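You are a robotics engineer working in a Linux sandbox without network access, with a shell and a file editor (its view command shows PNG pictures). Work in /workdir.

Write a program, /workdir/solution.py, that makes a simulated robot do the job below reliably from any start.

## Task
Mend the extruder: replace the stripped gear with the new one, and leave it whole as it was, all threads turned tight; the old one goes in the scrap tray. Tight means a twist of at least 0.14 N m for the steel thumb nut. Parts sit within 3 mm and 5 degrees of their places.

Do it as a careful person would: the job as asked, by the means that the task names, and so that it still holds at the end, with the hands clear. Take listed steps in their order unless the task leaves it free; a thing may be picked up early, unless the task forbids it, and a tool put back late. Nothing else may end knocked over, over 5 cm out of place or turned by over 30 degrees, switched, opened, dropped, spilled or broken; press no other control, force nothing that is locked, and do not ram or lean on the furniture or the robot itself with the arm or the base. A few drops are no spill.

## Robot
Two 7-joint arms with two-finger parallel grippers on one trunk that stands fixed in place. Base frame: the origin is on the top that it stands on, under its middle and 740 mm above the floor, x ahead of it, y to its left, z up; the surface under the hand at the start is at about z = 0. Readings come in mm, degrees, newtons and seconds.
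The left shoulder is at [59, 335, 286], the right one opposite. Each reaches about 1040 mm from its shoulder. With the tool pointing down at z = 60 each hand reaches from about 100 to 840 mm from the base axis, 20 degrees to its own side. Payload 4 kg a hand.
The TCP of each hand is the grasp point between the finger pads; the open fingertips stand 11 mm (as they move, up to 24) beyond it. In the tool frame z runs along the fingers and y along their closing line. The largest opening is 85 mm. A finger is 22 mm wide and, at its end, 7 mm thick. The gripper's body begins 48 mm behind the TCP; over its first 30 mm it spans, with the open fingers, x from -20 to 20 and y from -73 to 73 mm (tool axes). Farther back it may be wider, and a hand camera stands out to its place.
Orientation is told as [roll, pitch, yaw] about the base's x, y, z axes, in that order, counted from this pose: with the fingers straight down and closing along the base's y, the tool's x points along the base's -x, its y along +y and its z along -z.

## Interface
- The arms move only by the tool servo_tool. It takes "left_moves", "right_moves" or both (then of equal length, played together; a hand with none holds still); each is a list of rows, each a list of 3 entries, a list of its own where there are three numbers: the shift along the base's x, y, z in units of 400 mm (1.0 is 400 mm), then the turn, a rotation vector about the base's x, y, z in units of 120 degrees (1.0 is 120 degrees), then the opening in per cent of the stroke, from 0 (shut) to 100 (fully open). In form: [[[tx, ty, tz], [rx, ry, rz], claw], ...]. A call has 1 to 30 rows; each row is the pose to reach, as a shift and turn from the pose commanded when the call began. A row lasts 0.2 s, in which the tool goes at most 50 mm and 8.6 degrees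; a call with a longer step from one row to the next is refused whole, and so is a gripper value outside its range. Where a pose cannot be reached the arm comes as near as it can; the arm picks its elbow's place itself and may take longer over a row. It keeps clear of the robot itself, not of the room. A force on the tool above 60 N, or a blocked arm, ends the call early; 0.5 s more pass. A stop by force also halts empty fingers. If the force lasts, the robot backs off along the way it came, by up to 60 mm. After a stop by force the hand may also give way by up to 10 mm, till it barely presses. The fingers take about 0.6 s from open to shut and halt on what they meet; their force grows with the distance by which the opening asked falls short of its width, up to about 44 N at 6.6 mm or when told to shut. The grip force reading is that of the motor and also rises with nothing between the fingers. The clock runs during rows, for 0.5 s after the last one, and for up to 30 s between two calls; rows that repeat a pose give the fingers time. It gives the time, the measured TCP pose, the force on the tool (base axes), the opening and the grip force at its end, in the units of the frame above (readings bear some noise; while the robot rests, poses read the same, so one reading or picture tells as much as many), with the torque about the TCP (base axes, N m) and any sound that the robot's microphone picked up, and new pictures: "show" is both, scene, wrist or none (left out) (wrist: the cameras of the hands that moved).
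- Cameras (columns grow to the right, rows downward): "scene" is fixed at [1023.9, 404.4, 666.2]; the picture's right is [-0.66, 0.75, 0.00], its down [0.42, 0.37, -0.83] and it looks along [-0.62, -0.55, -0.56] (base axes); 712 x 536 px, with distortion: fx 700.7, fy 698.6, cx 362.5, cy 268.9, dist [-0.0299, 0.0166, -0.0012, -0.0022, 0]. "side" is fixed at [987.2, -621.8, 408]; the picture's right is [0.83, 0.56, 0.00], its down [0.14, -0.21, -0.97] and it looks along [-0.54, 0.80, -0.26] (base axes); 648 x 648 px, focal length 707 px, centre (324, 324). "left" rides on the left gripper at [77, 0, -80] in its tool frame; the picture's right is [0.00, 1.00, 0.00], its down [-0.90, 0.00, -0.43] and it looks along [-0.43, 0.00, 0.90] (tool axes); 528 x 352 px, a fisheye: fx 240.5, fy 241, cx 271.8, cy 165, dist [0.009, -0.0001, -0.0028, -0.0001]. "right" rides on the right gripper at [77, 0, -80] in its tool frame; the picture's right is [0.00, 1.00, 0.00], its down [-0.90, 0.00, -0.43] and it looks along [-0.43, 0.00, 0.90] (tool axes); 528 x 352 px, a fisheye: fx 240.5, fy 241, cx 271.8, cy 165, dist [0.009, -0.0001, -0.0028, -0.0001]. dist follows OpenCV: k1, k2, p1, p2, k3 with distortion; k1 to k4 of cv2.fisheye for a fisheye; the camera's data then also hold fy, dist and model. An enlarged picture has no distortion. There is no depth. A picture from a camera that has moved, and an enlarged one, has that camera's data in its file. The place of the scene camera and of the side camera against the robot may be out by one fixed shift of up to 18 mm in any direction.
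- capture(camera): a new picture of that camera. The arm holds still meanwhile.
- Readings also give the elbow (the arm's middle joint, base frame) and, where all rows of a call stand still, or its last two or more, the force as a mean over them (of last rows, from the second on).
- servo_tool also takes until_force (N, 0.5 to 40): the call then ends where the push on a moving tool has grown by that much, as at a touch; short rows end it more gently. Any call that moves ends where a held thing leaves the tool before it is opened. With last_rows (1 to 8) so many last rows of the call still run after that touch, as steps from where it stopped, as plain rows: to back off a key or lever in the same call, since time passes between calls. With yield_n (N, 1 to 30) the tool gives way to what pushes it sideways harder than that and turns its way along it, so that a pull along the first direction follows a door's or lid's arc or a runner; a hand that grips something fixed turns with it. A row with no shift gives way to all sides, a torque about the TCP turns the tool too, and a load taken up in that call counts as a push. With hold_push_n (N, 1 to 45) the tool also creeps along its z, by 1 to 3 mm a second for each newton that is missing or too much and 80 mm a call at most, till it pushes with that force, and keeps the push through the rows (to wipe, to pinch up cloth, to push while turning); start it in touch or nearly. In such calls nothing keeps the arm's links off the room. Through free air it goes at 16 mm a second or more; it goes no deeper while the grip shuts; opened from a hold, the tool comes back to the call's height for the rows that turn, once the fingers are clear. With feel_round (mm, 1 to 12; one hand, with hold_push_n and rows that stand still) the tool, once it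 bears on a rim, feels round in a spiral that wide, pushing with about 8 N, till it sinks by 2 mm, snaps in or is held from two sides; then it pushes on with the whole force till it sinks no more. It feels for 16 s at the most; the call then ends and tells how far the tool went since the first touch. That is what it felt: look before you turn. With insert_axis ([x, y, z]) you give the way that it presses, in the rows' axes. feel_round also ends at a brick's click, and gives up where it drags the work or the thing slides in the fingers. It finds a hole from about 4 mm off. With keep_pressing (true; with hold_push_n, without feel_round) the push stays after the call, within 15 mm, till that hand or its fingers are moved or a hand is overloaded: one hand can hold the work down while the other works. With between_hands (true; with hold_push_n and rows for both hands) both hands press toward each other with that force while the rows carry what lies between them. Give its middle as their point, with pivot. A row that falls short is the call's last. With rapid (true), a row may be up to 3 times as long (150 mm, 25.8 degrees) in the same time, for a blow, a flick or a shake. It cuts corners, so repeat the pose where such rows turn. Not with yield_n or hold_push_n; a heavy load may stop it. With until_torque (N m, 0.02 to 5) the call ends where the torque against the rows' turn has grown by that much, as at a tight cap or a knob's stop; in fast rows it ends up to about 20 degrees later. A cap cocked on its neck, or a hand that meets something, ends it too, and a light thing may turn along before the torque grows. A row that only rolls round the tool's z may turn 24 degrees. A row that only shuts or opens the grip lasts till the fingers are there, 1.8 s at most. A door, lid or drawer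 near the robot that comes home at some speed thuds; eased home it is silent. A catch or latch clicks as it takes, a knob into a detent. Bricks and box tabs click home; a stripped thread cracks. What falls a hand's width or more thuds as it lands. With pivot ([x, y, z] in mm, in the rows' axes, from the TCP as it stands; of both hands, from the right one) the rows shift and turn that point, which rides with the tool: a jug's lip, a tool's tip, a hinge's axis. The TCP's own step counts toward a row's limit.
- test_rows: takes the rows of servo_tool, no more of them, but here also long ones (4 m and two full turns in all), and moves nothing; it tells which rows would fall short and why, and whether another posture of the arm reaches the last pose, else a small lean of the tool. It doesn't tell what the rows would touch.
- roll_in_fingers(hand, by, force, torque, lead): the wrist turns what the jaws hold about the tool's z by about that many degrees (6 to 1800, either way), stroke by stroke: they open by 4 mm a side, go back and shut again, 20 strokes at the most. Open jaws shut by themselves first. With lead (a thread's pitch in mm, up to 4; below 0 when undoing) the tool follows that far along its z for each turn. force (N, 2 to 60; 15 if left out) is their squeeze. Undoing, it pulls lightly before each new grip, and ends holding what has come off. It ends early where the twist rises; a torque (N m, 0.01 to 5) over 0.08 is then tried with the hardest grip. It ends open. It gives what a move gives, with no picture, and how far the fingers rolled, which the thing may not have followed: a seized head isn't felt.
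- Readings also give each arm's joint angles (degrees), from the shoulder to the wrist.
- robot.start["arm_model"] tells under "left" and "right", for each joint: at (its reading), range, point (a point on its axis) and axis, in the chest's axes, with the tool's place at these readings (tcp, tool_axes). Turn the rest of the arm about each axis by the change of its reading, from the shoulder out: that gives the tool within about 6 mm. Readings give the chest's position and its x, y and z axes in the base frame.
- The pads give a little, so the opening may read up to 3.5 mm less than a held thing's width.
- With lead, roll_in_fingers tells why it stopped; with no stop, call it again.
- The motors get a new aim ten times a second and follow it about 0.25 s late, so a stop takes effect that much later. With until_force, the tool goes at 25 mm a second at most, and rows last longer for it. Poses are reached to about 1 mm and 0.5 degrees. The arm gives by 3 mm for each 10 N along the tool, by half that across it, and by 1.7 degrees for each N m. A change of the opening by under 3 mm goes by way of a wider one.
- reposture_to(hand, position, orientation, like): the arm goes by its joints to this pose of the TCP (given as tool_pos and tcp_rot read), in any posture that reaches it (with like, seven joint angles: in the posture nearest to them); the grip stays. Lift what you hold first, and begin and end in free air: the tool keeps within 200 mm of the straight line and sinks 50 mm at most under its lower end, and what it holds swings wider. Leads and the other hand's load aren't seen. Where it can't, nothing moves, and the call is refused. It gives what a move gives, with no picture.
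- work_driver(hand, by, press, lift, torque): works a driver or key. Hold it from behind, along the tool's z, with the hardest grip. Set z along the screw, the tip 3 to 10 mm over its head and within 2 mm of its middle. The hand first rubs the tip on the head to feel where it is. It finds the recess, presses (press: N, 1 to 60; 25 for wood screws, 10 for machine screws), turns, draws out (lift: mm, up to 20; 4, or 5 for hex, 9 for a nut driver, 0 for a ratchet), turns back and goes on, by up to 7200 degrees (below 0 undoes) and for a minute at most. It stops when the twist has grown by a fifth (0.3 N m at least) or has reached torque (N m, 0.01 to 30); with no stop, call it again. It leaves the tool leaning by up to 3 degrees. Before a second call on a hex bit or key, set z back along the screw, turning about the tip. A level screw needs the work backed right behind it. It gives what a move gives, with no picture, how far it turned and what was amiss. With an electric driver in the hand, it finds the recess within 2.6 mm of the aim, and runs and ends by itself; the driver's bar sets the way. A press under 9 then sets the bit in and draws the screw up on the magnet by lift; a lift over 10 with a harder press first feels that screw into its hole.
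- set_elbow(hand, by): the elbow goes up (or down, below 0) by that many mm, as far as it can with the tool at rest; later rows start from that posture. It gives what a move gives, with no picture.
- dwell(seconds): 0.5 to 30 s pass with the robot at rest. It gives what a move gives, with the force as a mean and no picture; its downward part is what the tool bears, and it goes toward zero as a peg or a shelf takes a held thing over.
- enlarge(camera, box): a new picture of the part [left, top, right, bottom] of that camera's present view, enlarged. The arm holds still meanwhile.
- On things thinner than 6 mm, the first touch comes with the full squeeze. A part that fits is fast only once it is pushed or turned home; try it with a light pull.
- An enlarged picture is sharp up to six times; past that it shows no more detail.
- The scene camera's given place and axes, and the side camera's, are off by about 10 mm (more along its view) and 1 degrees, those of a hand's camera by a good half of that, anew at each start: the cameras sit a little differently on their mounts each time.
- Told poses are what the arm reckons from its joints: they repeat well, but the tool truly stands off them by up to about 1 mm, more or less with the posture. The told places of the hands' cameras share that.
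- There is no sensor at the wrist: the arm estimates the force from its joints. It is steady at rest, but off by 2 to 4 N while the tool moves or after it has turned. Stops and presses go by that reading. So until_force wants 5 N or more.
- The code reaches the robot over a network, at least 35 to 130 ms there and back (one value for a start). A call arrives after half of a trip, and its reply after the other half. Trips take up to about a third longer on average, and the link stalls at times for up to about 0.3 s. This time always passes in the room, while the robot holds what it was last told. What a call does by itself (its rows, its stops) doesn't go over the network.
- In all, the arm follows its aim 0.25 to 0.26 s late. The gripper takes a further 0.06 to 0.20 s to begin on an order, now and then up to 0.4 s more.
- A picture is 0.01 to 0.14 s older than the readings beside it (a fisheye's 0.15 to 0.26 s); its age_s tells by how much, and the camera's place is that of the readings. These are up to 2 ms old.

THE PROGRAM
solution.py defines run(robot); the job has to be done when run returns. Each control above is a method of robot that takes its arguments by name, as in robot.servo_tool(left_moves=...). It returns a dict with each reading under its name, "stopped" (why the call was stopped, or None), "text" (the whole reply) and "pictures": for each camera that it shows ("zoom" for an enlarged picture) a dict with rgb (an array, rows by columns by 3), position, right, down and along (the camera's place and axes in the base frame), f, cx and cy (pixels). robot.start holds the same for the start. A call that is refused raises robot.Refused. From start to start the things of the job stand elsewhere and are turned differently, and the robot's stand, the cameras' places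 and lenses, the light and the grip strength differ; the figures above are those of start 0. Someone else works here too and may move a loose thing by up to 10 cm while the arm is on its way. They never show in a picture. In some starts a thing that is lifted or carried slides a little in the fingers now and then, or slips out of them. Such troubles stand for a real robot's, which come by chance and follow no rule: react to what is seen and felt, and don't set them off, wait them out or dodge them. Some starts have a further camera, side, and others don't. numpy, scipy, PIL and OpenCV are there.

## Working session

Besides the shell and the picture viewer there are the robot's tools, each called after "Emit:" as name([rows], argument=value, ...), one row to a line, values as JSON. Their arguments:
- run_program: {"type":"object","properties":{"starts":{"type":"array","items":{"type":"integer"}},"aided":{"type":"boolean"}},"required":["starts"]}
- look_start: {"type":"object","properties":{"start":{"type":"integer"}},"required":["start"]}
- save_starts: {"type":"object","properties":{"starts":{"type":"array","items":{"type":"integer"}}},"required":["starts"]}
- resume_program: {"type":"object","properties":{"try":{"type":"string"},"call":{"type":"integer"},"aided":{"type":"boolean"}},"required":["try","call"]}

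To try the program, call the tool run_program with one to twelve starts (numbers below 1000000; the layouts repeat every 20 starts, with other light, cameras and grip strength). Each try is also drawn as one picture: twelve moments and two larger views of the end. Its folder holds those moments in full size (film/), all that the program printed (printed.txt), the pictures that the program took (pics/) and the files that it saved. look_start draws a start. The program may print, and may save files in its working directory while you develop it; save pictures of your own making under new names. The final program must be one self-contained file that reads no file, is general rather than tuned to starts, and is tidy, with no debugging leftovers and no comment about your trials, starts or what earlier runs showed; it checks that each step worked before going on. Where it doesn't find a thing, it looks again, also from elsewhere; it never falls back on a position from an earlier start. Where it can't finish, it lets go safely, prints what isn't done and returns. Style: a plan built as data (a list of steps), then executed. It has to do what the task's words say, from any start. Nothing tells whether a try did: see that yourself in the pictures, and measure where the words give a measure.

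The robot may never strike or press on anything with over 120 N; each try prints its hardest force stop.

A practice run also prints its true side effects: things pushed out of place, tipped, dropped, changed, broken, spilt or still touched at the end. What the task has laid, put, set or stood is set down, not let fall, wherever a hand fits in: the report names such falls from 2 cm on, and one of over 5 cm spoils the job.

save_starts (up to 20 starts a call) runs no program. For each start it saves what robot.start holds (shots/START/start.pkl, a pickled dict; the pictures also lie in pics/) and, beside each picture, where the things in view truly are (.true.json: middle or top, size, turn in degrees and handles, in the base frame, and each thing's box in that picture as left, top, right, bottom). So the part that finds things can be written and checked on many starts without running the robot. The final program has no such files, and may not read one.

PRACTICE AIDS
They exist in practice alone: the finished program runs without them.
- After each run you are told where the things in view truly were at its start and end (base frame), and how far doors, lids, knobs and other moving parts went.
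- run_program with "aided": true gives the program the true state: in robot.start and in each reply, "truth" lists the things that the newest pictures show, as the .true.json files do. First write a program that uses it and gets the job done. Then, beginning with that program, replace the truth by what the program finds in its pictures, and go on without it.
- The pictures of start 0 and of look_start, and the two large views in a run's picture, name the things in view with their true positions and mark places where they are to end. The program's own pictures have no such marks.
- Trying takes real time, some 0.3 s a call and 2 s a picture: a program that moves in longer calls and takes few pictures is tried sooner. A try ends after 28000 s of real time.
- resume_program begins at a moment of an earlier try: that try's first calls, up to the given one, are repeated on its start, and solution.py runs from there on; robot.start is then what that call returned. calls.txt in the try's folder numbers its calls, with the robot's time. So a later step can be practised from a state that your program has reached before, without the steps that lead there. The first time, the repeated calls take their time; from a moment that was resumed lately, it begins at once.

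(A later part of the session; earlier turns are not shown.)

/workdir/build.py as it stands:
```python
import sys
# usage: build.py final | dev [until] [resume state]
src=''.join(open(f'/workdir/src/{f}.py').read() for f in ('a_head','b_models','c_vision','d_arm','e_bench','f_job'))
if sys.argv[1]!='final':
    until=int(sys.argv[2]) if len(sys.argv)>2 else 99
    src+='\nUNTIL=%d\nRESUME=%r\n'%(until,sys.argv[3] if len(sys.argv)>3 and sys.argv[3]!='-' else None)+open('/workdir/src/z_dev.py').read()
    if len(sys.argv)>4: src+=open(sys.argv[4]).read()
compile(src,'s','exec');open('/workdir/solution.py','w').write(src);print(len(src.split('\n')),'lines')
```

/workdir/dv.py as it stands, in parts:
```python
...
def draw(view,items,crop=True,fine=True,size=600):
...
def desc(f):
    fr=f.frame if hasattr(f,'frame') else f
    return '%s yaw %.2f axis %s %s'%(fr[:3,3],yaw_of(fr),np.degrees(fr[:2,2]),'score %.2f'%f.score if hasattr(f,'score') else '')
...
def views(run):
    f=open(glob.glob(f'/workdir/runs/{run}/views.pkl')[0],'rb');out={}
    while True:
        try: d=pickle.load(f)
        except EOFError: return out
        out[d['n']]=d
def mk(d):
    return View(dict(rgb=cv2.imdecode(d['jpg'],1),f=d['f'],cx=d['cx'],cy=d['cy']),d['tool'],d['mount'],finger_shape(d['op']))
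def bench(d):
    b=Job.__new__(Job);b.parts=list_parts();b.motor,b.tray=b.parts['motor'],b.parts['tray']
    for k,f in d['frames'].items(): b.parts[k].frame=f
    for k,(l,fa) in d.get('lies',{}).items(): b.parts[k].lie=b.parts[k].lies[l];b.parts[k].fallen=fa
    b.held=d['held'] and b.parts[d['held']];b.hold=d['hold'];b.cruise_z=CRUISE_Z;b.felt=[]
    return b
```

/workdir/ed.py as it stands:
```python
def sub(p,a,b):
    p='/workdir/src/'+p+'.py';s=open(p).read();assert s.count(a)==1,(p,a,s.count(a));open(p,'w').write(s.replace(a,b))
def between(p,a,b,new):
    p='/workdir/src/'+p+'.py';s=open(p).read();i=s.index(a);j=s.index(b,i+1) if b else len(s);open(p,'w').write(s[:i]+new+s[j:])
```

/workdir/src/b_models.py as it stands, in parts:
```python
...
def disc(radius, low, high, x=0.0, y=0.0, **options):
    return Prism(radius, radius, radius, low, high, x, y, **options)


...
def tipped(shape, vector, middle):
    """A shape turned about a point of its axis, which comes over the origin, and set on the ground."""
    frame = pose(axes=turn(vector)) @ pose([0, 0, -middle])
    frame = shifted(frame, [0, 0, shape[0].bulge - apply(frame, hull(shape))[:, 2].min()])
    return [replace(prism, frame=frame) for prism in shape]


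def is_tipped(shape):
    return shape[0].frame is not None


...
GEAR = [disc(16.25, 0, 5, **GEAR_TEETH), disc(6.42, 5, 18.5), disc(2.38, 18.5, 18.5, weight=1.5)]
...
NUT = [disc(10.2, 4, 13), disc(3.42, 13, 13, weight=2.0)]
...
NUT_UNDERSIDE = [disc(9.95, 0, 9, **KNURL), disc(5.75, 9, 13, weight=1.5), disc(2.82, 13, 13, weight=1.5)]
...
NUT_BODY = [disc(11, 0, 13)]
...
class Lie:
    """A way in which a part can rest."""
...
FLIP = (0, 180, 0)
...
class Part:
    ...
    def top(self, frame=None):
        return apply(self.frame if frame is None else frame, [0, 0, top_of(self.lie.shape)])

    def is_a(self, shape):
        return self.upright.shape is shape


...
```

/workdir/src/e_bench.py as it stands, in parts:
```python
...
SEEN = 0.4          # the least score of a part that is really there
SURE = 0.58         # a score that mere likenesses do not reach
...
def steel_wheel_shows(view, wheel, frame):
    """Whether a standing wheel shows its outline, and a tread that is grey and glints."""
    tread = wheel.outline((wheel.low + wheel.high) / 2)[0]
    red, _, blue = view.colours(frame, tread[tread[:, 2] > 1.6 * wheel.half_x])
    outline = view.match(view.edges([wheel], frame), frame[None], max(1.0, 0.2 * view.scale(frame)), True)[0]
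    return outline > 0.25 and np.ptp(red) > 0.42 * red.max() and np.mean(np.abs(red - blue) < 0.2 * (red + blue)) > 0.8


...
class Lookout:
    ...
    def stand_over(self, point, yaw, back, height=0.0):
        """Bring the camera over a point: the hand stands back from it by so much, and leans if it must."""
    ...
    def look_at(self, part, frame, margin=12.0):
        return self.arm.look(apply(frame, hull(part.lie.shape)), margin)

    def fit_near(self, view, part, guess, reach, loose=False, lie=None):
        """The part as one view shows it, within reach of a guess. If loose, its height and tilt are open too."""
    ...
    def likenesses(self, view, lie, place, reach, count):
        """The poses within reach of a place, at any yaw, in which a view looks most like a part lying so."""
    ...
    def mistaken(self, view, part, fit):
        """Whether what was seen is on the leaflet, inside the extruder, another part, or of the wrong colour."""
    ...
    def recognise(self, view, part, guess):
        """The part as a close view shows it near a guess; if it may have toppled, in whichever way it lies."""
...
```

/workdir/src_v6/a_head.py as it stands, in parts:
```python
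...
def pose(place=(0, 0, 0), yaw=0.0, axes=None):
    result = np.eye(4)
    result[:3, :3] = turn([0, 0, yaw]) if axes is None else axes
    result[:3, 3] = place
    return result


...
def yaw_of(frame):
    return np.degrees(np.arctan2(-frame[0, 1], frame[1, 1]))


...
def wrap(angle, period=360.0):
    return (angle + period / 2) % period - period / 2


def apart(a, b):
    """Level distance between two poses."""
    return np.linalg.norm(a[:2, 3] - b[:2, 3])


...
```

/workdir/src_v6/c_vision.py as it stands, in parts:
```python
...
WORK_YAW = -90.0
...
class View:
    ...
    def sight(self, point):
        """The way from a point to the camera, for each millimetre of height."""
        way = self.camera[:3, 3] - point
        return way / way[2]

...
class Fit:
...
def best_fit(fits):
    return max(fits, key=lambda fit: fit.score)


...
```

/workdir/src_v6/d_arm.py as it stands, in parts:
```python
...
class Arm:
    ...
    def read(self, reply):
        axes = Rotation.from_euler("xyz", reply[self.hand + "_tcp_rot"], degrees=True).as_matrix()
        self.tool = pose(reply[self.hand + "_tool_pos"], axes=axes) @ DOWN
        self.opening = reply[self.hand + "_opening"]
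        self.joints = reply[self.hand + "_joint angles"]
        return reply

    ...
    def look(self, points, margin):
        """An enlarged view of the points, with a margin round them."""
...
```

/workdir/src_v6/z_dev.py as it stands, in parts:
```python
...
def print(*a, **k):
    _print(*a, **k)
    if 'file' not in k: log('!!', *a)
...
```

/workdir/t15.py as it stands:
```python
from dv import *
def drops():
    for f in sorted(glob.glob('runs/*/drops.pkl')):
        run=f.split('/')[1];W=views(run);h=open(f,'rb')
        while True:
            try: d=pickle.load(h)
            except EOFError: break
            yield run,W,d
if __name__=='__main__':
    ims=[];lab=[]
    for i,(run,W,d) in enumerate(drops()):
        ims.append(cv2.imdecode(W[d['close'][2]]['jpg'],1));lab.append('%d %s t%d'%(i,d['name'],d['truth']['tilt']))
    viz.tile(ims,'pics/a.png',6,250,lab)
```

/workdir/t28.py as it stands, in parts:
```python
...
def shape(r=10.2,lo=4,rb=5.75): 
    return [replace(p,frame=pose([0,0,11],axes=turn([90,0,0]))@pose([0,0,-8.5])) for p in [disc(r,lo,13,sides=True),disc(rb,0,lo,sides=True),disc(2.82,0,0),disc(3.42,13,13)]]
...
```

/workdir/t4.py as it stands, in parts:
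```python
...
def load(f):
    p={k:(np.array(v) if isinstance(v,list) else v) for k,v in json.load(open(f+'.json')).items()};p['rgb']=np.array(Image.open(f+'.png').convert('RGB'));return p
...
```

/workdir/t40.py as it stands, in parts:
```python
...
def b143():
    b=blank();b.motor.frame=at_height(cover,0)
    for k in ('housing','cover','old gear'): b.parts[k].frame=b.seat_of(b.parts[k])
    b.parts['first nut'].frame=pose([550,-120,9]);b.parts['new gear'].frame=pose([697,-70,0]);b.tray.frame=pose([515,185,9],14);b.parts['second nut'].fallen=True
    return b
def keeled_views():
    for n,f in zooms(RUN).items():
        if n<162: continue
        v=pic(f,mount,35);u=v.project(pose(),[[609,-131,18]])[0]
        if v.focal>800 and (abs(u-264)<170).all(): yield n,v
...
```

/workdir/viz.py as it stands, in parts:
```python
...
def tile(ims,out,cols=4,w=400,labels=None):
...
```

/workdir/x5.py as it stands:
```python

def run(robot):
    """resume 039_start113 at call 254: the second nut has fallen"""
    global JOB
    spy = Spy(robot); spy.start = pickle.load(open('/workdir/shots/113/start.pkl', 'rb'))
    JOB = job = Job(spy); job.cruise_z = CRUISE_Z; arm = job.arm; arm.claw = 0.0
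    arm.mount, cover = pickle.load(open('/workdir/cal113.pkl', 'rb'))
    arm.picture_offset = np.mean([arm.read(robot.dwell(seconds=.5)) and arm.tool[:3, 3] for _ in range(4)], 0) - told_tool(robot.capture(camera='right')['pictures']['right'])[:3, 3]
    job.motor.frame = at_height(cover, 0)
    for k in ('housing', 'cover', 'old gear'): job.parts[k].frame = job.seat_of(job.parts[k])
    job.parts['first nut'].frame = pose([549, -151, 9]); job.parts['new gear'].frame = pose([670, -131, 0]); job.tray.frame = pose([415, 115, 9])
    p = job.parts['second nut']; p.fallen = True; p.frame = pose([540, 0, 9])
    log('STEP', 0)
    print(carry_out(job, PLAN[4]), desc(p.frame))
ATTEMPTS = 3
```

Emit:
save_starts(starts=[143])

```text
shots/143: start.pkl, pics/000_scene.true.json, pics/000_right.true.json, pics/000_left.true.json, pics/000_side.true.json
```

```bash
cd /workdir && sed -e 's/113/143/g' -e 's/\[549, -151, 9\]/[550, -120, 9]/; s/\[670, -131, 0\]/[697, -70, 0]/; s/pose(\[415, 115, 9\])/pose([515, 185, 9], 14)/; s/\[540, 0, 9\]/[610, -130, 9]/' x5.py > x7.py && python build.py dev 99 - x7.py
```

```text
1674 lines
```

Emit:
resume_program(try="047_start143", call=128, aided=true)

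```text
start 143: the program ran to its end; ended at 457 s after 32 calls; force stops 0; side effects: none; picture: runs/050_start143/film.png
truly, at the start (base frame, mm): new gear middle [697.0, -70.0, 14.0], turned 88.0 degrees; gear housing middle [540.0, 49.0, 66.0], turned 90.0 degrees; housing cover middle [540.0, 50.0, 81.0], turned 90.0 degrees; steel thumb nut middle [554.0, 11.0, 92.0], turned 90.0 degrees; steel thumb nut middle [526.0, 89.0, 92.0], turned 90.0 degrees; scrap tray top [515.0, 185.0, 13.0], turned 104.0 degrees; extruder leaflet middle [262.0, 21.0, 133.0], turned 88.0 degrees; scrap tray middle [515.0, 185.0, 20.0], turned 104.0 degrees; extruder motor middle [540.0, 50.0, 53.0], turned 90.0 degrees; extruder project board middle [540.0, 50.0, 25.0], turned 90.0 degrees; yellow patch lead middle [305.0, -328.0, 12.0]; yellow patch plug middle [438.0, -328.0, 14.0], turned 90.0 degrees; blue t-shirt middle [323.0, 523.0, 34.0], its own corners (two of the hem, then the upper outer ends) [[323.0, 592.0, 2.0], [323.0, 536.0, 1.0], [229.0, 496.0, 1.0], [405.0, 583.0, 5.0]], the middle of its top edge [318.0, 432.0, 2.0], 21% lying open
truly, at the end (base frame, mm): new gear middle [697.0, -70.0, 14.0], turned 88.0 degrees; gear housing middle [541.0, 48.0, 66.0], turned 90.0 degrees; housing cover middle [540.0, 49.0, 82.0], turned 90.0 degrees; steel thumb nut middle [550.0, -120.0, 16.0], turned 123.0 degrees; steel thumb nut middle [610.0, -134.0, 16.0], turned 69.0 degrees; scrap tray top [515.0, 185.0, 13.0], turned 104.0 degrees; yellow patch plug middle [438.0, -328.0, 14.0], turned 90.0 degrees; extruder motor middle [540.0, 50.0, 53.0], turned 90.0 degrees; extruder project board middle [540.0, 50.0, 25.0], turned 90.0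 degrees; yellow patch lead middle [305.0, -328.0, 12.0]; blue t-shirt middle [323.0, 523.0, 34.0], its own corners (two of the hem, then the upper outer ends) [[323.0, 592.0, 2.0], [323.0, 536.0, 1.0], [229.0, 496.0, 1.0], [405.0, 583.0, 5.0]], the middle of its top edge [318.0, 432.0, 2.0], 21% lying open; extruder leaflet middle [262.0, 21.0, 133.0], turned 88.0 degrees; scrap tray middle [515.0, 185.0, 20.0], turned 104.0 degrees; patch lead board middle [305.0, -428.0, 5.0], turned 90.0 degrees
True [ 610.07 -134.2     9.  ] y0.1 ax[0. 0.]
```

```bash
cd /workdir; grep -v "   fit" runs/050_start143/log.txt | cut -c1-200; python build.py dev 1
```

```text
    . 1 dwell t353.0 [ 610.2 -165.4  209.3] [  0.   -0.1 -90. ] F [-0.4  1.4 -1. ] Tz 0.03 op 0.0 32.1 j [ 45  52  65  67 -46  86 102]  {'seconds': 0.5}  
    . 2 dwell t354.1 [ 610.2 -165.3  209.3] [  0.   -0.1 -90. ] F [ 0.8  1.9 -1.2] Tz 0.07 op 0.0 31.8 j [ 45  52  65  67 -46  86 102]  {'seconds': 0.5}  
STEP 0
    . 3 servo t359.9 [ 609.7 -164.8  208. ] [  0.   -0.1 -90. ] F [ 0.5  0.8 -0.2] Tz 0.12 op 0.0 32.0 j [ 45  52  65  68 -46  86 102] ('d', [-0.2, 0.4, -0.3], 0)   
    . 6 servo t390.2 [ 610.1 -186.1  134.6] [  0.   -0.1 -90. ] F [ 0.6  0.  -0.3] Tz 0.04 op 0.0 32.1 j [ 44  56  64  76 -49  78 109] ('d', [0.2, -21.1, -74.4], 0)   
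  MEASURE 7 second nut L3 [ 610.04 -131.63    9.  ] y-114.2 ax[0. 0.] s0.63 [([550.0, -120.0, 16.0], 123.0, 0, [9.0, 22.0]), ([610.0, -131.0, 17.0], 133.0, 34, [4.0, 31.0])]
    . 8 servo t401.0 [ 610.4 -185.9  134.2] [  0.    0.  -24.1] F [0.2 0.6 0.9] Tz -0.16 op 34.7 0.0 j [ 22  44  14  74 -11  63 149] ('d', [-0.0, 0.0, 0.0], 66)   
    . 9 servo t402.6 [ 597.4 -126.   136.4] [  0.1 -18.  -24.4] F [1.  0.5 0.6] Tz -0.05 op 34.7 0.0 j [ 42  39  23  89  -1  42 131] ('d', [-13.2, 60.3, 2.3], 0)   
    . 10 servo t404.5 [ 596.2 -125.6   60. ] [  0.1 -17.9 -24.4] F [ 0.9 -0.7  1.3] Tz -0.13 op 34.7 0.1 j [ 42  46  22  93  -3  32 130] ('d', [-0.2, 0.1, -76.6], 0)   
    . 12 servo t407.1 [ 603.9 -129.2   38. ] [  0.  -17.9 -23.3] F [-0.9  2.  -0.1] Tz 0.14 op 34.7 0.1 j [ 40  48  21  92  -3  30 132] ('d', [7.6, -3.8, -21.7], 1) {'until_force': 6.0}  
  FEEL short -0.08
    . 13 servo t408.3 [ 604.  -129.2   38.2] [  0.  -18.  -23.3] F [-1.9  1.2 -0.3] Tz 0.18 op 21.7 39.7 j [ 40  48  21  92  -3  30 132] ('d', [0.0, 0.0, 0.0], 0)   
  PICK second nut False [ -2.63  -0.2  -30.12] y-93.1 ax[17.7  0.1]  [([550.0, -120.0, 16.0], 123.0, 0, [9.0, 22.0]), ([610.0, -131.0, 17.0], 133.0, 34, [4.0, 31.0])]
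    . 15 servo t410.7 [ 604.4 -129.5  141.5] [  0.  -17.9 -23.3] F [-1.3  0.9 -1.1] Tz 0.09 op 21.7 39.3 j [ 41  39  22  88  -1  43 133] ('d', [0.0, 0.0, 103.2], 0)   
    . 16 servo t412.2 [ 604.8 -129.6  141.5] [ 16.4  -6.9 -91.2] F [-1.3  1.5 -0.3] Tz 0.06 op 21.7 39.5 j [ 51  43  42  88 -20  45  81] ('d', [-0.0, 0.0, 0.0], -64)   
    . 17 servo t414.1 [ 609.9 -142.5  139. ] [  2.   18.2 -89.9] F [-1.   2.4 -2.5] Tz -0.11 op 21.7 39.9 j [ 22  43  23  81 -39  61 104] ('d', [5.1, -12.8, -2.0], 3)   
    . 18 servo t415.9 [ 609.2 -142.    58.3] [  1.9  18.1 -90.3] F [-2.   1.2 -1.4] Tz -0.12 op 21.7 40.6 j [ 21  49  20  85 -44  52 110] ('d', [-0.2, 0.1, -80.8], 0)   
    . 19 servo t418.6 [ 609.  -141.8   36.6] [  1.9  18.1 -90.3] F [1.2 0.4 0.7] Tz 0.13 op 21.7 40.1 j [ 20  51  19  85 -45  49 112] ('d', [0.1, -0.1, -25.9], 0) {'until_force': 6.0} stopped in row 1
  FEEL short 0.16
    . 20 servo t419.8 [ 609.  -141.8   36.5] [  1.9  18.1 -90.3] F [ 1.8  1.2 -0.2] Tz 0.16 op 35.6 0.1 j [ 20  51  19  85 -45  49 112] ('d', [0.0, 0.0, 0.0], 0)   
    . 21 servo t421.2 [ 608.  -148.    55.3] [  1.9  18.2 -90.3] F [ 1.   1.4 -1.9] Tz 0.2 op 35.6 0.1 j [ 20  49  20  85 -43  51 111] ('d', [-0.7, -6.2, 18.9], 0)   
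    . 22 servo t423.1 [ 608.7 -148.2  136.6] [  1.9  18.1 -90.3] F [ 1.5 -0.1 -0.6] Tz 0.15 op 35.6 0.0 j [ 22  43  23  82 -39  60 105] ('d', [0.0, 0.0, 81.4], 0)   
    . 23 servo t424.7 [ 609.9 -165.1  208.8] [  0.1   0.3 -90.1] F [ 1.2  0.6 -0.4] Tz 0.07 op 35.6 0.1 j [ 32  42  32  67 -22  76  88] ('d', [1.4, -16.9, 72.3], 1)   
    . 26 servo t456.6 [ 609.7 -189.2  133.9] [  0.1   0.3 -90. ] F [ 0.8 -0.6  0.4] Tz 0.2 op 35.6 0.0 j [ 30  46  31  76 -24  65  93] ('d', [-0.1, -24.1, -74.7], 0)   
  MEASURE 27 second nut L0 [ 610.07 -134.2     9.  ] y0.1 ax[0. 0.] s0.74 [([550.0, -120.0, 16.0], 123.0, 0, [9.0, 22.0]), ([610.0, -134.0, 16.0], 69.0, 0, [9.0, 22.0])]
!! True [ 610.07 -134.2     9.  ] y0.1 ax[0. 0.] 
1659 lines
```

Emit:
run_program(starts=[136,10], aided=true)

```text
start 136: the program ran to its end; ended at 84 s after 49 calls; force stops 0; side effects: none; picture: runs/051_start136/film.png
truly, at the start (base frame, mm): new gear middle [540.0, -25.0, 18.0], turned 93.0 degrees; gear housing middle [540.0, -151.0, 66.0], turned 90.0 degrees; housing cover middle [540.0, -150.0, 81.0], turned 90.0 degrees; steel thumb nut middle [554.0, -189.0, 92.0], turned 90.0 degrees; steel thumb nut middle [526.0, -111.0, 92.0], turned 90.0 degrees; scrap tray top [435.0, -146.0, 13.0], turned -76.0 degrees; extruder leaflet middle [266.0, -169.0, 133.0], turned 92.0 degrees; extruder motor middle [540.0, -150.0, 53.0], turned 90.0 degrees; yellow patch plug middle [438.0, -528.0, 14.0], turned 90.0 degrees; extruder project board middle [540.0, -150.0, 25.0], turned 90.0 degrees; scrap tray middle [435.0, -146.0, 20.0], turned -76.0 degrees; yellow patch lead middle [305.0, -528.0, 12.0]; blue t-shirt middle [323.0, 323.0, 34.0], its own corners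 (two of the hem, then the upper outer ends) [[323.0, 392.0, 2.0], [323.0, 336.0, 1.0], [230.0, 295.0, 1.0], [405.0, 382.0, 5.0]], the middle of its top edge [318.0, 232.0, 2.0], 21% lying open; yellow patch plug middle [172.0, -528.0, 14.0], turned 90.0 degrees; patch lead board middle [305.0, -628.0, 5.0], turned 90.0 degrees
truly, at the end (base frame, mm): new gear middle [540.0, -25.0, 18.0], turned 93.0 degrees; gear housing middle [540.0, -151.0, 66.0], turned 90.0 degrees; housing cover middle [540.0, -150.0, 81.0], turned 90.0 degrees; steel thumb nut middle [554.0, -189.0, 92.0], turned 90.0 degrees; steel thumb nut middle [526.0, -111.0, 92.0], turned 90.0 degrees; scrap tray top [435.0, -146.0, 13.0], turned -76.0 degrees; extruder motor middle [540.0, -150.0, 53.0], turned 90.0 degrees; extruder project board middle [540.0, -150.0, 25.0], turned 90.0 degrees; scrap tray middle [435.0, -146.0, 20.0], turned -76.0 degrees; extruder leaflet middle [266.0, -169.0, 133.0], turned 92.0 degrees; blue t-shirt middle [323.0, 323.0, 34.0], its own corners (two of the hem, then the upper outer ends) [[323.0, 392.0, 2.0], [323.0, 336.0, 1.0], [230.0, 295.0, 1.0], [405.0, 382.0, 5.0]], the middle of its top edge [318.0, 232.0, 2.0], 21% lying open; yellow patch plug middle [438.0, -528.0, 14.0], turned 90.0 degrees; yellow patch lead middle [305.0, -528.0, 12.0]
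done 49 84.2

start 10: the program ran to its end; ended at 75 s after 44 calls; force stops 0; side effects: none; picture: runs/051_start10/film.png
truly, at the start (base frame, mm): new gear middle [725.0, -226.0, 18.0], turned -166.0 degrees; gear housing middle [590.0, -101.0, 66.0], turned 90.0 degrees; housing cover middle [590.0, -100.0, 81.0], turned 90.0 degrees; steel thumb nut middle [604.0, -139.0, 92.0], turned 90.0 degrees; steel thumb nut middle [576.0, -61.0, 92.0], turned 90.0 degrees; scrap tray top [534.0, 22.0, 13.0], turned -77.0 degrees; scrap tray middle [534.0, 22.0, 20.0], turned -77.0 degrees; extruder leaflet middle [302.0, -94.0, 133.0], turned 83.0 degrees; extruder motor middle [590.0, -100.0, 53.0], turned 90.0 degrees; extruder project board middle [590.0, -100.0, 25.0], turned 90.0 degrees; blue t-shirt middle [373.0, 373.0, 34.0], its own corners (two of the hem, then the upper outer ends) [[373.0, 442.0, 2.0], [373.0, 386.0, 1.0], [279.0, 346.0, 1.0], [455.0, 433.0, 5.0]], the middle of its top edge [368.0, 282.0, 2.0], 21% lying open; yellow patch lead middle [355.0, -478.0, 12.0]; yellow patch plug middle [488.0, -478.0, 14.0], turned 90.0 degrees; yellow patch plug middle [222.0, -478.0, 14.0], turned 90.0 degrees
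truly, at the end (base frame, mm): new gear middle [725.0, -226.0, 18.0], turned -166.0 degrees; gear housing middle [590.0, -101.0, 66.0], turned 90.0 degrees; housing cover middle [590.0, -100.0, 81.0], turned 90.0 degrees; steel thumb nut middle [604.0, -139.0, 92.0], turned 90.0 degrees; steel thumb nut middle [576.0, -61.0, 92.0], turned 90.0 degrees; scrap tray top [534.0, 22.0, 13.0], turned -77.0 degrees; extruder motor middle [590.0, -100.0, 53.0], turned 90.0 degrees; extruder project board middle [590.0, -100.0, 25.0], turned 90.0 degrees; scrap tray middle [534.0, 22.0, 20.0], turned -77.0 degrees; extruder leaflet middle [302.0, -94.0, 133.0], turned 83.0 degrees; blue t-shirt middle [373.0, 373.0, 34.0], its own corners (two of the hem, then the upper outer ends) [[373.0, 442.0, 2.0], [373.0, 386.0, 1.0], [279.0, 346.0, 1.0], [455.0, 433.0, 5.0]], the middle of its top edge [368.0, 282.0, 2.0], 21% lying open; yellow patch plug middle [488.0, -478.0, 14.0], turned 90.0 degrees; yellow patch lead middle [355.0, -478.0, 12.0]
done 44 74.6
```

```bash
cd /workdir && cp final_v6.py solution.py; for s in 136 10; do sed -n 4,11p runs/051_start$s/log.txt | cut -c1-170; grep "CAL 8" runs/051_start$s/log.txt | tail -1|cut -c1-150; done; cat > t42.py <<'EOF'
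from t15 import *
print([(d['name'][:7],d['truth']['tilt']) for r,W,d in drops()])
EOF
timeout 200 python t42.py; grep -h "MEASURE.*nut L0 .* 9\.  \]" runs/0{30,31,32,33,34,35,36,46}_*/log.txt | grep -o " s[0-9.]* " | sort | uniq -c | awk '{printf "%s:%s ",$2,$1}'; echo; grep -l -E "left the tool|slipped" runs/0{15,18,30,31,37,39,44,47}_*/printed.txt | while read f; do echo $f $(grep -h -E "left the tool|slipped" $f | cut -d: -f1); done
```

```text
    . 3 servo t3.3 [537.1  82.7 294.8] [0.  0.1 0. ] F [ 0.3 -0.1 -0.6] Tz 0.02 op 85.1 0.0 j [ 13  35 -28  64  16  85 142] ('d', [0.0, 0.0, 0.0], 0)   
    . 4 servo t6.4 [329.6 430.  379.9] [-0.2 -0.1 90.2] F [0.5 1.3 0. ] Tz -0.25 op 85.1 0.1 j [-23  -4  -2  97   0  87 111] ('d', [-207.1, 347.3, 85.2], 90)   
    . 5 servo t7.6 [ 405.4 -362.4  343.1] [ 0.  -0.1 -0.1] F [-0.7 -0.2  0.2] Tz -0.12 op 85.1 0.0 j [111 -36  75  96  35  94 143] ('d', [0.0, 0.0, 0.0], 0)   
    . 6 servo t10.7 [ 330.  -429.7  379.9] [  0.    0.  -90.1] F [0.4 2.  1.9] Tz -0.18 op 85.1 0.1 j [ 67 -19  65  98  17  90  86] ('d', [-75.4, -67.6, 36.9], -90)   
    . 7 repos t14.5 [ 329.7 -430.4  380.2] [  0.1  -0.2 -89.9] F [0.3 2.1 3. ] Tz 0.08 op 85.1 0.1 j [  1  -4  19  97   2  87 108]  {'position': [330.0, -430.0, 380.0], '
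    . 8 servo t17.8 [559.9 -34.6 306.3] [ -0.2   0.  -90.1] F [0.9 1.8 2.1] Tz 0.2 op 85.1 0.1 j [30 39  0 50  0 91 60] ('d', [230.3, 395.4, -73.0], 0)   
   fit 9 extruder r5 [674.07 -80.08 107.  ] y0.1 ax[0. 0.] s0.28 L0 0.5s
   fit 9 extruder r5 [ 430.28 -123.79   71.  ] y0.2 ax[0. 0.] s0.32 L0 0.4s
  CAL 8 [ 1.26  1.54 15.43] [ 0.23  0.26 -0.04] [ 539.68 -150.18   77.  ] y0.1 ax[0. 0.]  rms 0.09 [ 540.15 -149.92   76.68] y0.4 ax[-0.2  0. ] s0.90
    . 3 servo t3.3 [450.8  86.9 285.1] [0.  0.1 0. ] F [ 0.3 -0.6 -0.8] Tz 0.2 op 85.3 0.0 j [ 13  25 -29  82  12  76 138] ('d', [0.0, 0.0, 11.9], 0)   
    . 4 servo t6.5 [329.3 429.2 380. ] [ 0.1 -0.3 90.1] F [-0.5 -0.2  0.7] Tz -0.02 op 85.3 0.0 j [-21  -4   0  97   0  87 110] ('d', [-120.8, 343.1, 94.9], 90)   
    . 5 servo t7.6 [ 372.5 -269.3  347. ] [0. 0. 0.] F [ 0.9 -0.1  0.2] Tz 0.0 op 85.3 0.2 j [119 -31  72 100  29  90 132] ('d', [0.0, 0.0, 0.0], 0)   
    . 6 servo t10.8 [ 330.1 -430.5  380.4] [  0.1  -0.2 -90. ] F [-0.1 -1.3  2. ] Tz 0.19 op 85.3 0.2 j [ 70 -21  65  98  19  91  84] ('d', [-42.5, -160.7, 33.0], -90)   
    . 7 repos t14.7 [ 329.8 -430.2  379.9] [  0.1  -0.3 -89.9] F [-0.6 -1.3  2.8] Tz 0.24 op 85.3 0.0 j [  0  -4  18  97   2  87 108]  {'position': [330.0, -430.0, 380.0]
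    . 8 servo t18.1 [560.1 -34.6 307. ] [ -0.2   0.2 -90. ] F [-2.5 -0.4  2.6] Tz 0.18 op 85.3 0.1 j [30 40 -1 50  0 91 59] ('d', [230.2, 395.2, -72.7], 0)   
   fit 9 extruder r5 [ 586.97 -103.9    65.  ] y0.0 ax[0. 0.] s0.92 L0 0.5s
   fit 9 extruder r5 [ 586.98 -103.9    65.  ] y-180.0 ax[0. 0.] s0.92 L0 0.4s
  CAL 8 [  2.86   2.5  -11.88] [ 0.16 -0.13  0.31] [589.7  -99.62  77.  ] y-0.3 ax[ 0. -0.]  rms 0.14 [ 589.31 -100.22   77.76] y-0.3 ax[-0.1 -0.1] s0
[('first n', 0), ('first n', 180), ('second ', 180), ('cover', 72), ('first n', 180), ('second ', 180), ('cover', 90), ('housing', 180), ('old gea', 126), ('new gea', 14), ('first n', 180), ('second ', 180), ('cover', 180), ('old gea', 7), ('new gea', 0), ('first n', 180), ('second ', 90), ('cover', 180), ('housing', 180), ('old gea', 8), ('new gea', 16), ('first n', 0), ('first n', 180), ('second ', 90), ('cover', 171), ('housing', 15), ('old gea', 30), ('new gea', 30)]
s0.14:1 s0.15:1 s0.16:1 s0.59:1 s0.61:1 s0.62:1 s0.64:1 s0.65:1 s0.66:1 s0.67:2 s0.69:2 s0.70:5 s0.71:1 s0.72:6 s0.73:7 s0.74:3 s0.75:6 s0.76:3 s0.77:4 s0.79:9 s0.80:7 s0.81:5 s0.82:2 s0.83:2 s0.84:2 s0.85:1 s0.86:2 s0.87:2 s0.89:1 s0.90:3 s0.91:7 s0.92:3 s0.93:3 s0.94:5 s0.95:5 s0.96:5 s0.97:6 s0.98:3 s0.99:1 
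runs/015_start12/printed.txt fit the new gear
runs/015_start2/printed.txt put the gear housing back
runs/015_start5/printed.txt put the cover back
runs/015_start9/printed.txt screw the first thumb nut tight
runs/030_start21/printed.txt take off the cover
runs/030_start22/printed.txt undo the second thumb nut fit the new gear
runs/031_start33/printed.txt put the cover back
runs/031_start36/printed.txt take off the cover
runs/039_start113/printed.txt undo the second thumb nut take off the cover
runs/039_start118/printed.txt undo the first thumb nut
runs/039_start122/printed.txt screw the second thumb nut tight
runs/044_start124/printed.txt take off the gear housing
runs/044_start125/printed.txt put the cover back
runs/047_start138/printed.txt screw the second thumb nut tight
runs/047_start143/printed.txt undo the second thumb nut
```

```bash
cd /workdir; sed -n 38,50p dv.py; cat > t43.py <<'EOF'
from dv import *
import re
for r in sorted(glob.glob('runs/03[0-6]_*')+glob.glob('runs/046_*')):
    try: L=[(int(m[1]),m[2],float(m[3])) for m in re.finditer(r'MEASURE (\d+) (\w+ nut) L0 \[[^\]]* 9\.  \].* s([0-9.]+) ',open(r+'/log.txt').read())]
    except FileNotFoundError: continue
    L=[l for l in L if .3<l[2]<.705]
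    if not L: continue
    W=views(r[5:])
    for n,name,s in L:
        if n not in W: continue
        v=mk(W[n]);b=bench(W[n]);p=b.parts[name];c=p.frame[:3,3];S=[]
        for l in p.lies:
            F=[b.fit_near(v,p,g,6,True,l) for g in b.likenesses(v,l,c,15,12 if is_tipped(l.shape) else 2)]
            S.append(best_fit([f for f in F if not b.mistaken(v,p,f)]+[Fit(pose(c),0)]).score)
        print(r,n,s,np.array(S),flush=True)
EOF
timeout 500 python t43.py
```

```text
    return View(dict(rgb=cv2.imdecode(d['jpg'],1),f=d['f'],cx=d['cx'],cy=d['cy']),d['tool'],d['mount'],finger_shape(d['op']))
def bench(d):
    b=Job.__new__(Job);b.parts=list_parts();b.motor,b.tray=b.parts['motor'],b.parts['tray']
    for k,f in d['frames'].items(): b.parts[k].frame=f
    for k,(l,fa) in d.get('lies',{}).items(): b.parts[k].lie=b.parts[k].lies[l];b.parts[k].fallen=fa
    b.held=d['held'] and b.parts[d['held']];b.hold=d['hold'];b.cruise_z=CRUISE_Z;b.felt=[]
    return b
runs/030_start21 90 0.65 [0.6  0.24 0.29 0.57]
runs/030_start21 269 0.7 [0.7  0.35 0.33 0.63]
runs/030_start24 103 0.7 [0.73 0.35 0.32 0.66]
runs/030_start27 76 0.59 [0.59 0.26 0.41 0.6 ]
runs/030_start30 310 0.61 [0.61 0.32 0.39 0.6 ]
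runs/031_start33 331 0.66 [0.57 0.38 0.37 0.55]
runs/031_start34 306 0.67 [0.67 0.23 0.   0.53]
runs/031_start34 350 0.64 [0.64 0.31 0.   0.52]
runs/031_start38 90 0.69 [0.69 0.33 0.4  0.65]
runs/031_start39 105 0.67 [0.67 0.33 0.44 0.63]
runs/031_start39 333 0.7 [0.69 0.27 0.39 0.63]
runs/031_start40 119 0.7 [0.7  0.24 0.   0.6 ]
runs/031_start40 264 0.7 [0.72 0.19 0.28 0.57]
runs/031_start40 278 0.69 [0.   0.1  0.   0.07]
runs/046_start127 89 0.62 [0.62 0.25 0.34 0.53]
```

```bash
cd /workdir && cat > t43.py <<'EOF'
from dv import *
import re,os
if not os.path.exists('weak_nuts.pkl'):
    out=[]
    for r in sorted(glob.glob('runs/03[0-6]_*')+glob.glob('runs/046_*')):
        try: L=[(int(m[1]),m[2],float(m[4]),np.array(m[3].split(),float)) for m in re.finditer(r'MEASURE (\d+) (\w+ nut) L0 \[([^\]]* 9\.)  \].* s([0-9.]+) ',open(r+'/log.txt').read())]
        except FileNotFoundError: continue
        L=[l for l in L if .3<l[2]<.735]
        if not L: continue
        W=views(r[5:]);out+=[(r[-6:],n,name,s,c,W[n]) for n,name,s,c in L if n in W]
    pickle.dump(out,open('weak_nuts.pkl','wb'))
WEAK=pickle.load(open('weak_nuts.pkl','rb'))
if __name__=='__main__':
    ims=[];lab=[]
    for r,n,name,s,c,d in sorted(WEAK,key=lambda w:w[3])[:8]:
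        v=mk(d);b=bench(d);p=b.parts[name];S=[]
        for l in p.lies[::3]:
            S.append(best_fit([b.fit_near(v,p,g,6,True,l) for g in b.likenesses(v,l,c,15,12 if is_tipped(l.shape) else 2)]))
        print(r,n,[desc(f) for f in S]);ims.append(draw(v,[(f.lie.shape,f.frame) for f in S],size=370));lab.append('%.2f %.2f'%(S[0].score,S[1].score))
    viz.tile(ims,'pics/a.png',4,370,lab)
EOF
timeout 500 python t43.py
```

```text
tart27 76 ['[650.6  -48.47  10.69] yaw -0.02 axis [0. 0.] score 0.59', '[648.74 -51.08  11.23] yaw 147.84 axis [0. 0.] score 0.60']
tart30 310 ['[ 650.7  -199.97    8.6 ] yaw -0.03 axis [0. 0.] score 0.61', '[ 650.85 -203.41   10.18] yaw -179.47 axis [0. 0.] score 0.56']
art127 89 ['[650.15 -47.15   8.82] yaw 0.06 axis [0. 0.] score 0.64', '[650.77 -50.12  10.54] yaw -167.42 axis [0. 0.] score 0.54']
tart34 350 ['[610.38 -51.62   8.66] yaw 0.02 axis [0. 0.] score 0.64', '[611.23 -55.14   7.61] yaw -166.56 axis [0. 0.] score 0.51']
tart21 90 ['[ 650.98 -149.92    9.49] yaw 0.07 axis [0. 0.] score 0.64', '[ 650.99 -153.48    8.52] yaw 178.44 axis [0. 0.] score 0.57']
tart33 331 ['[ 550.14 -149.91    9.17] yaw -0.06 axis [0. 0.] score 0.66', '[ 547.03 -152.06    7.06] yaw 127.57 axis [0. 0.] score 0.58']
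tart34 306 ['[611.19 -90.02   8.23] yaw 0.02 axis [0. 0.] score 0.67', '[611.39 -93.28   9.81] yaw -178.29 axis [0. 0.] score 0.53']
tart39 105 ['[ 600.26 -100.29    9.28] yaw 0.09 axis [0. 0.] score 0.69', '[ 600.92 -103.62    9.14] yaw -169.77 axis [0. 0.] score 0.63']
```

View /workdir/pics/a.png

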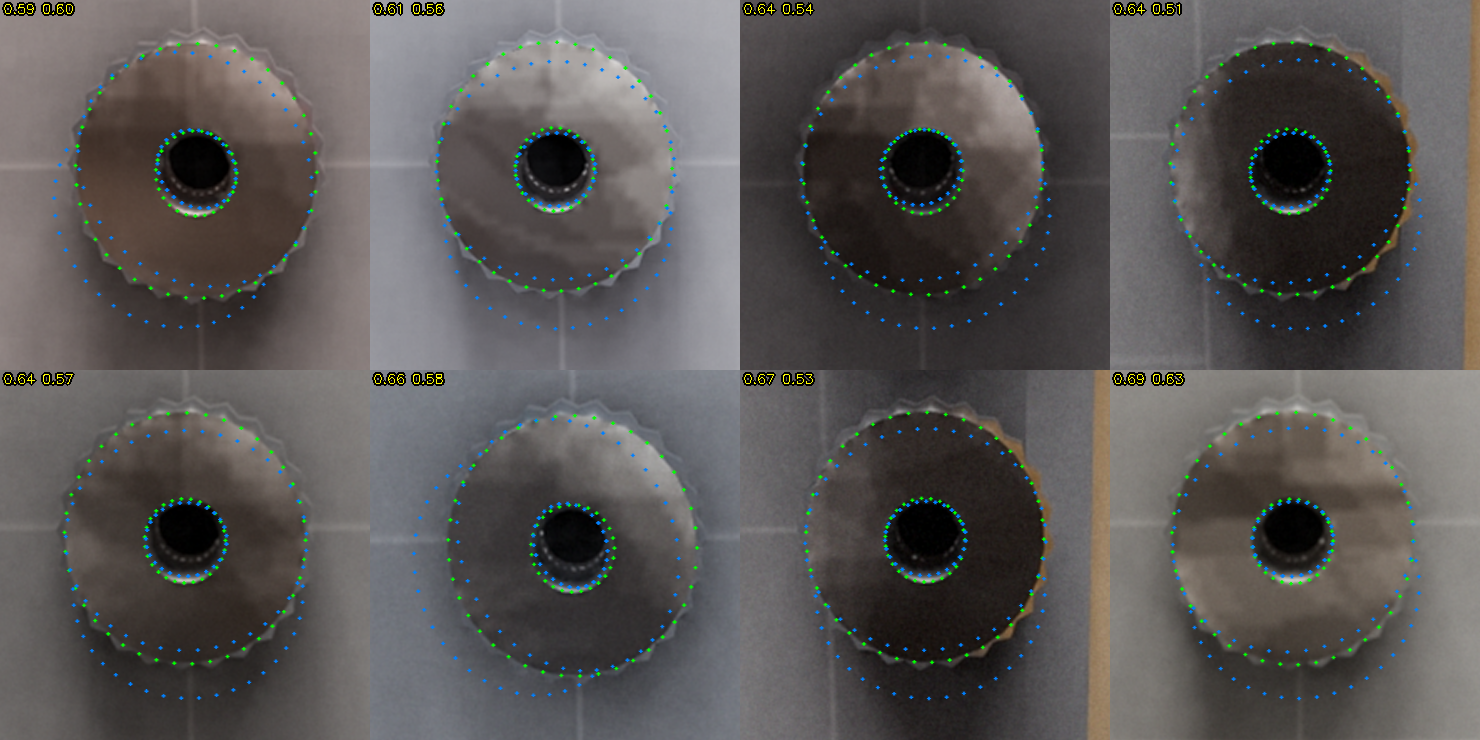

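```bash
cd /workdir && cat > e.py <<'EOF'
from ed import *
between('e_bench','def passes_for_level','class Lookout:','')
between('e_bench','        if part.is_a(NUT) and is_tipped(fit.lie.shape):','        face = fit.lie.shape[0].outline','''        if fit.lie.shape is ROLLING_NUT:
            return not steel_wheel_shows(view, ROLLING_NUT[0], fit.frame)
''')
between('b_models','GEAR_SIDE = ','NUT = [','''KEELED_GEAR = tipped([disc(16.3, 0, 5, sides=True, weight=0.6), disc(6.5, 5, 18.5, sides=True), disc(2.33, 0, 0)],
                     [126, 0, 0], 2.5)
''')
between('b_models','NUT_SIDE = ','NUT_UNDERSIDE = [','''ROLLING_NUT = tipped([disc(10.2, 4.5, 13, sides=True, bulge=0.6), disc(5.4, 0, 4.5, sides=True, weight=2.5),
                      disc(2.82, 0, 0, weight=0.5), disc(3.42, 13, 13, weight=0.5)], [90, 0, 0], 4.5)
KEELED_NUT = tipped([disc(10.2, 4, 13), disc(5.7, 0, 4), disc(3.42, 13, 13, weight=1.2)], [35, 0, 0], 6.7)
''')
between('b_models','    keeled_gear = tipped','    housing = [Lie','''    gear = [Lie(GEAR, [disc(17, 0, 5), disc(6.5, 0, 18.5)], 0, 13, 6.8),
            Lie(KEELED_GEAR, KEELED_GEAR, 360, 33, 2, (-76, 0, 0))]
    nut = [Lie(NUT, NUT_BODY, 0, 22, 1.8), Lie(NUT_UNDERSIDE, NUT_BODY, 0, 11.5, 9.2, FLIP),
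           Lie(ROLLING_NUT, ROLLING_NUT, 360, 22, 1.2, (-76, 0, 0)),
           Lie(KEELED_NUT, KEELED_NUT, 360, 22, 3, (-35, 0, 0))]
''')
between('e_bench','    def measure(self','        drop = min(','''    def yaw_facing(self, heading):
        """The hand's yaw at which its camera looks along a heading, or as nearly so as the wrist allows."""
        return np.clip(wrap(heading * self.arm.mirror + 140), -150, 150) - 140

    def keeled_or_level(self, nut, keeled, view):
        """From above, a level nut can pass for a keeled one. A view from the raised side tells them apart."""
        level = self.fit_near(view, nut, keeled.frame, 6, True, nut.upright)
        self.stand_over(nut.top(keeled.frame), self.yaw_facing(yaw_of(keeled.frame) - 90), 0)
        aslant = self.look_at(nut, keeled.frame)
        return max(keeled, level, key=lambda fit: self.fit_near(aslant, nut, fit.frame, 10, True, fit.lie).score)

    def measure(self, part, guess, yaw=WORK_YAW):
        """A part near a guess, as seen from above and, in doubt, also aslant from the side away from the motor."""
        inward = np.angle(complex(*(self.motor.frame - guess.frame)[:2, 3]), deg=True)
        looks = []
        for yaw, back in ((yaw, 55), (self.yaw_facing(inward), 0)):
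            self.stand_over(part.top(guess.frame), yaw, back)
            view = self.look_at(part, guess.frame, 20 if part.fallen else 12)
            looks.append((self.recognise(view, part, guess), view))
            if looks[0][0].score > SURE or (looks[0][0].score < 0.7 * SEEN and not part.fallen):
                break
        fit, view = max(looks, key=lambda look: look[0].score)
        if fit.lie.shape is KEELED_NUT and fit.score > SEEN:
            fit = self.keeled_or_level(part, fit, view)
''')
EOF
python e.py; cat > t44.py <<'EOF'
from t40 import *
K=dict(keeled_views());b=b143();p=b.parts['second nut'];c=np.array([609,-131,9.])
for a,others in ((222,(212,394,171)),(163,(212,407)),(219,(212,421))):
    k=b.recognise(K[a],p,Fit(pose(c),1,p.upright));l=b.fit_near(K[a],p,k.frame,6,True,p.upright)
    print(a,p.lies.index(k.lie),[(o,['%.2f'%b.fit_near(K[o],p,f.frame,10,True,f.lie).score for f in (k,l)]) for o in others],flush=True)
del K
out=[]
for r in ('030_start27','030_start30','030_start21','031_start33','031_start34','031_start39','046_start127'):
    W=views(r)
    for m in re.finditer(r'fit (\d+) (\w+ nut) r[37] \[([^\]]*)\].* s([0-9.]+) L0',open('runs/'+r+'/log.txt').read()):
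        n=int(m[1]);c=np.array(m[3].split(),float)
        if n not in W or float(m[4])<.35: continue
        v=mk(W[n]);s=v.sight(c)
        if np.hypot(*s[:2])<.3: continue
        b=bench(W[n]);p=b.parts[m[2]];y=np.degrees(np.arctan2(s[1],s[0]))-90
        out.append('%d/%d'%(100*b.fit_near(v,p,pose(c,y+20)@pose([0,3.6,0]),10,True,p.lies[3]).score,100*b.fit_near(v,p,pose(c),10,True,p.upright).score))
print(' '.join(out))
EOF
timeout 560 python t44.py
```

```text
222 3 [(212, ['0.63', '0.27']), (394, ['0.65', '0.23']), (171, ['0.58', '0.33'])]
163 3 [(212, ['0.61', '0.27']), (407, ['0.64', '0.32'])]
219 3 [(212, ['0.52', '0.27']), (421, ['0.58', '0.30'])]
30/78 31/78 36/78 38/85 26/76 37/79 37/74 22/76 34/83 29/84 37/83 21/80 28/82 34/77 27/80 25/84 29/77 30/80 35/81 28/81 21/82 32/77 31/75 21/84 32/76 32/79 35/79 37/75 38/82 31/74 41/85 29/72 33/75 26/76 23/79 29/85 30/77 27/78 28/80 28/84 35/79 33/83 30/82 27/86 19/78 33/82 28/82 26/81 27/83 29/86 25/75 23/78 28/84 26/68 37/86 22/67
```

```bash
cd /workdir && python build.py final && python lint.py; awk 'length>120' solution.py; cp solution.py final_v7.py; rm -rf src_v7; cp -r src src_v7
```

```text
1587 lines
unused def run
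[] []
```

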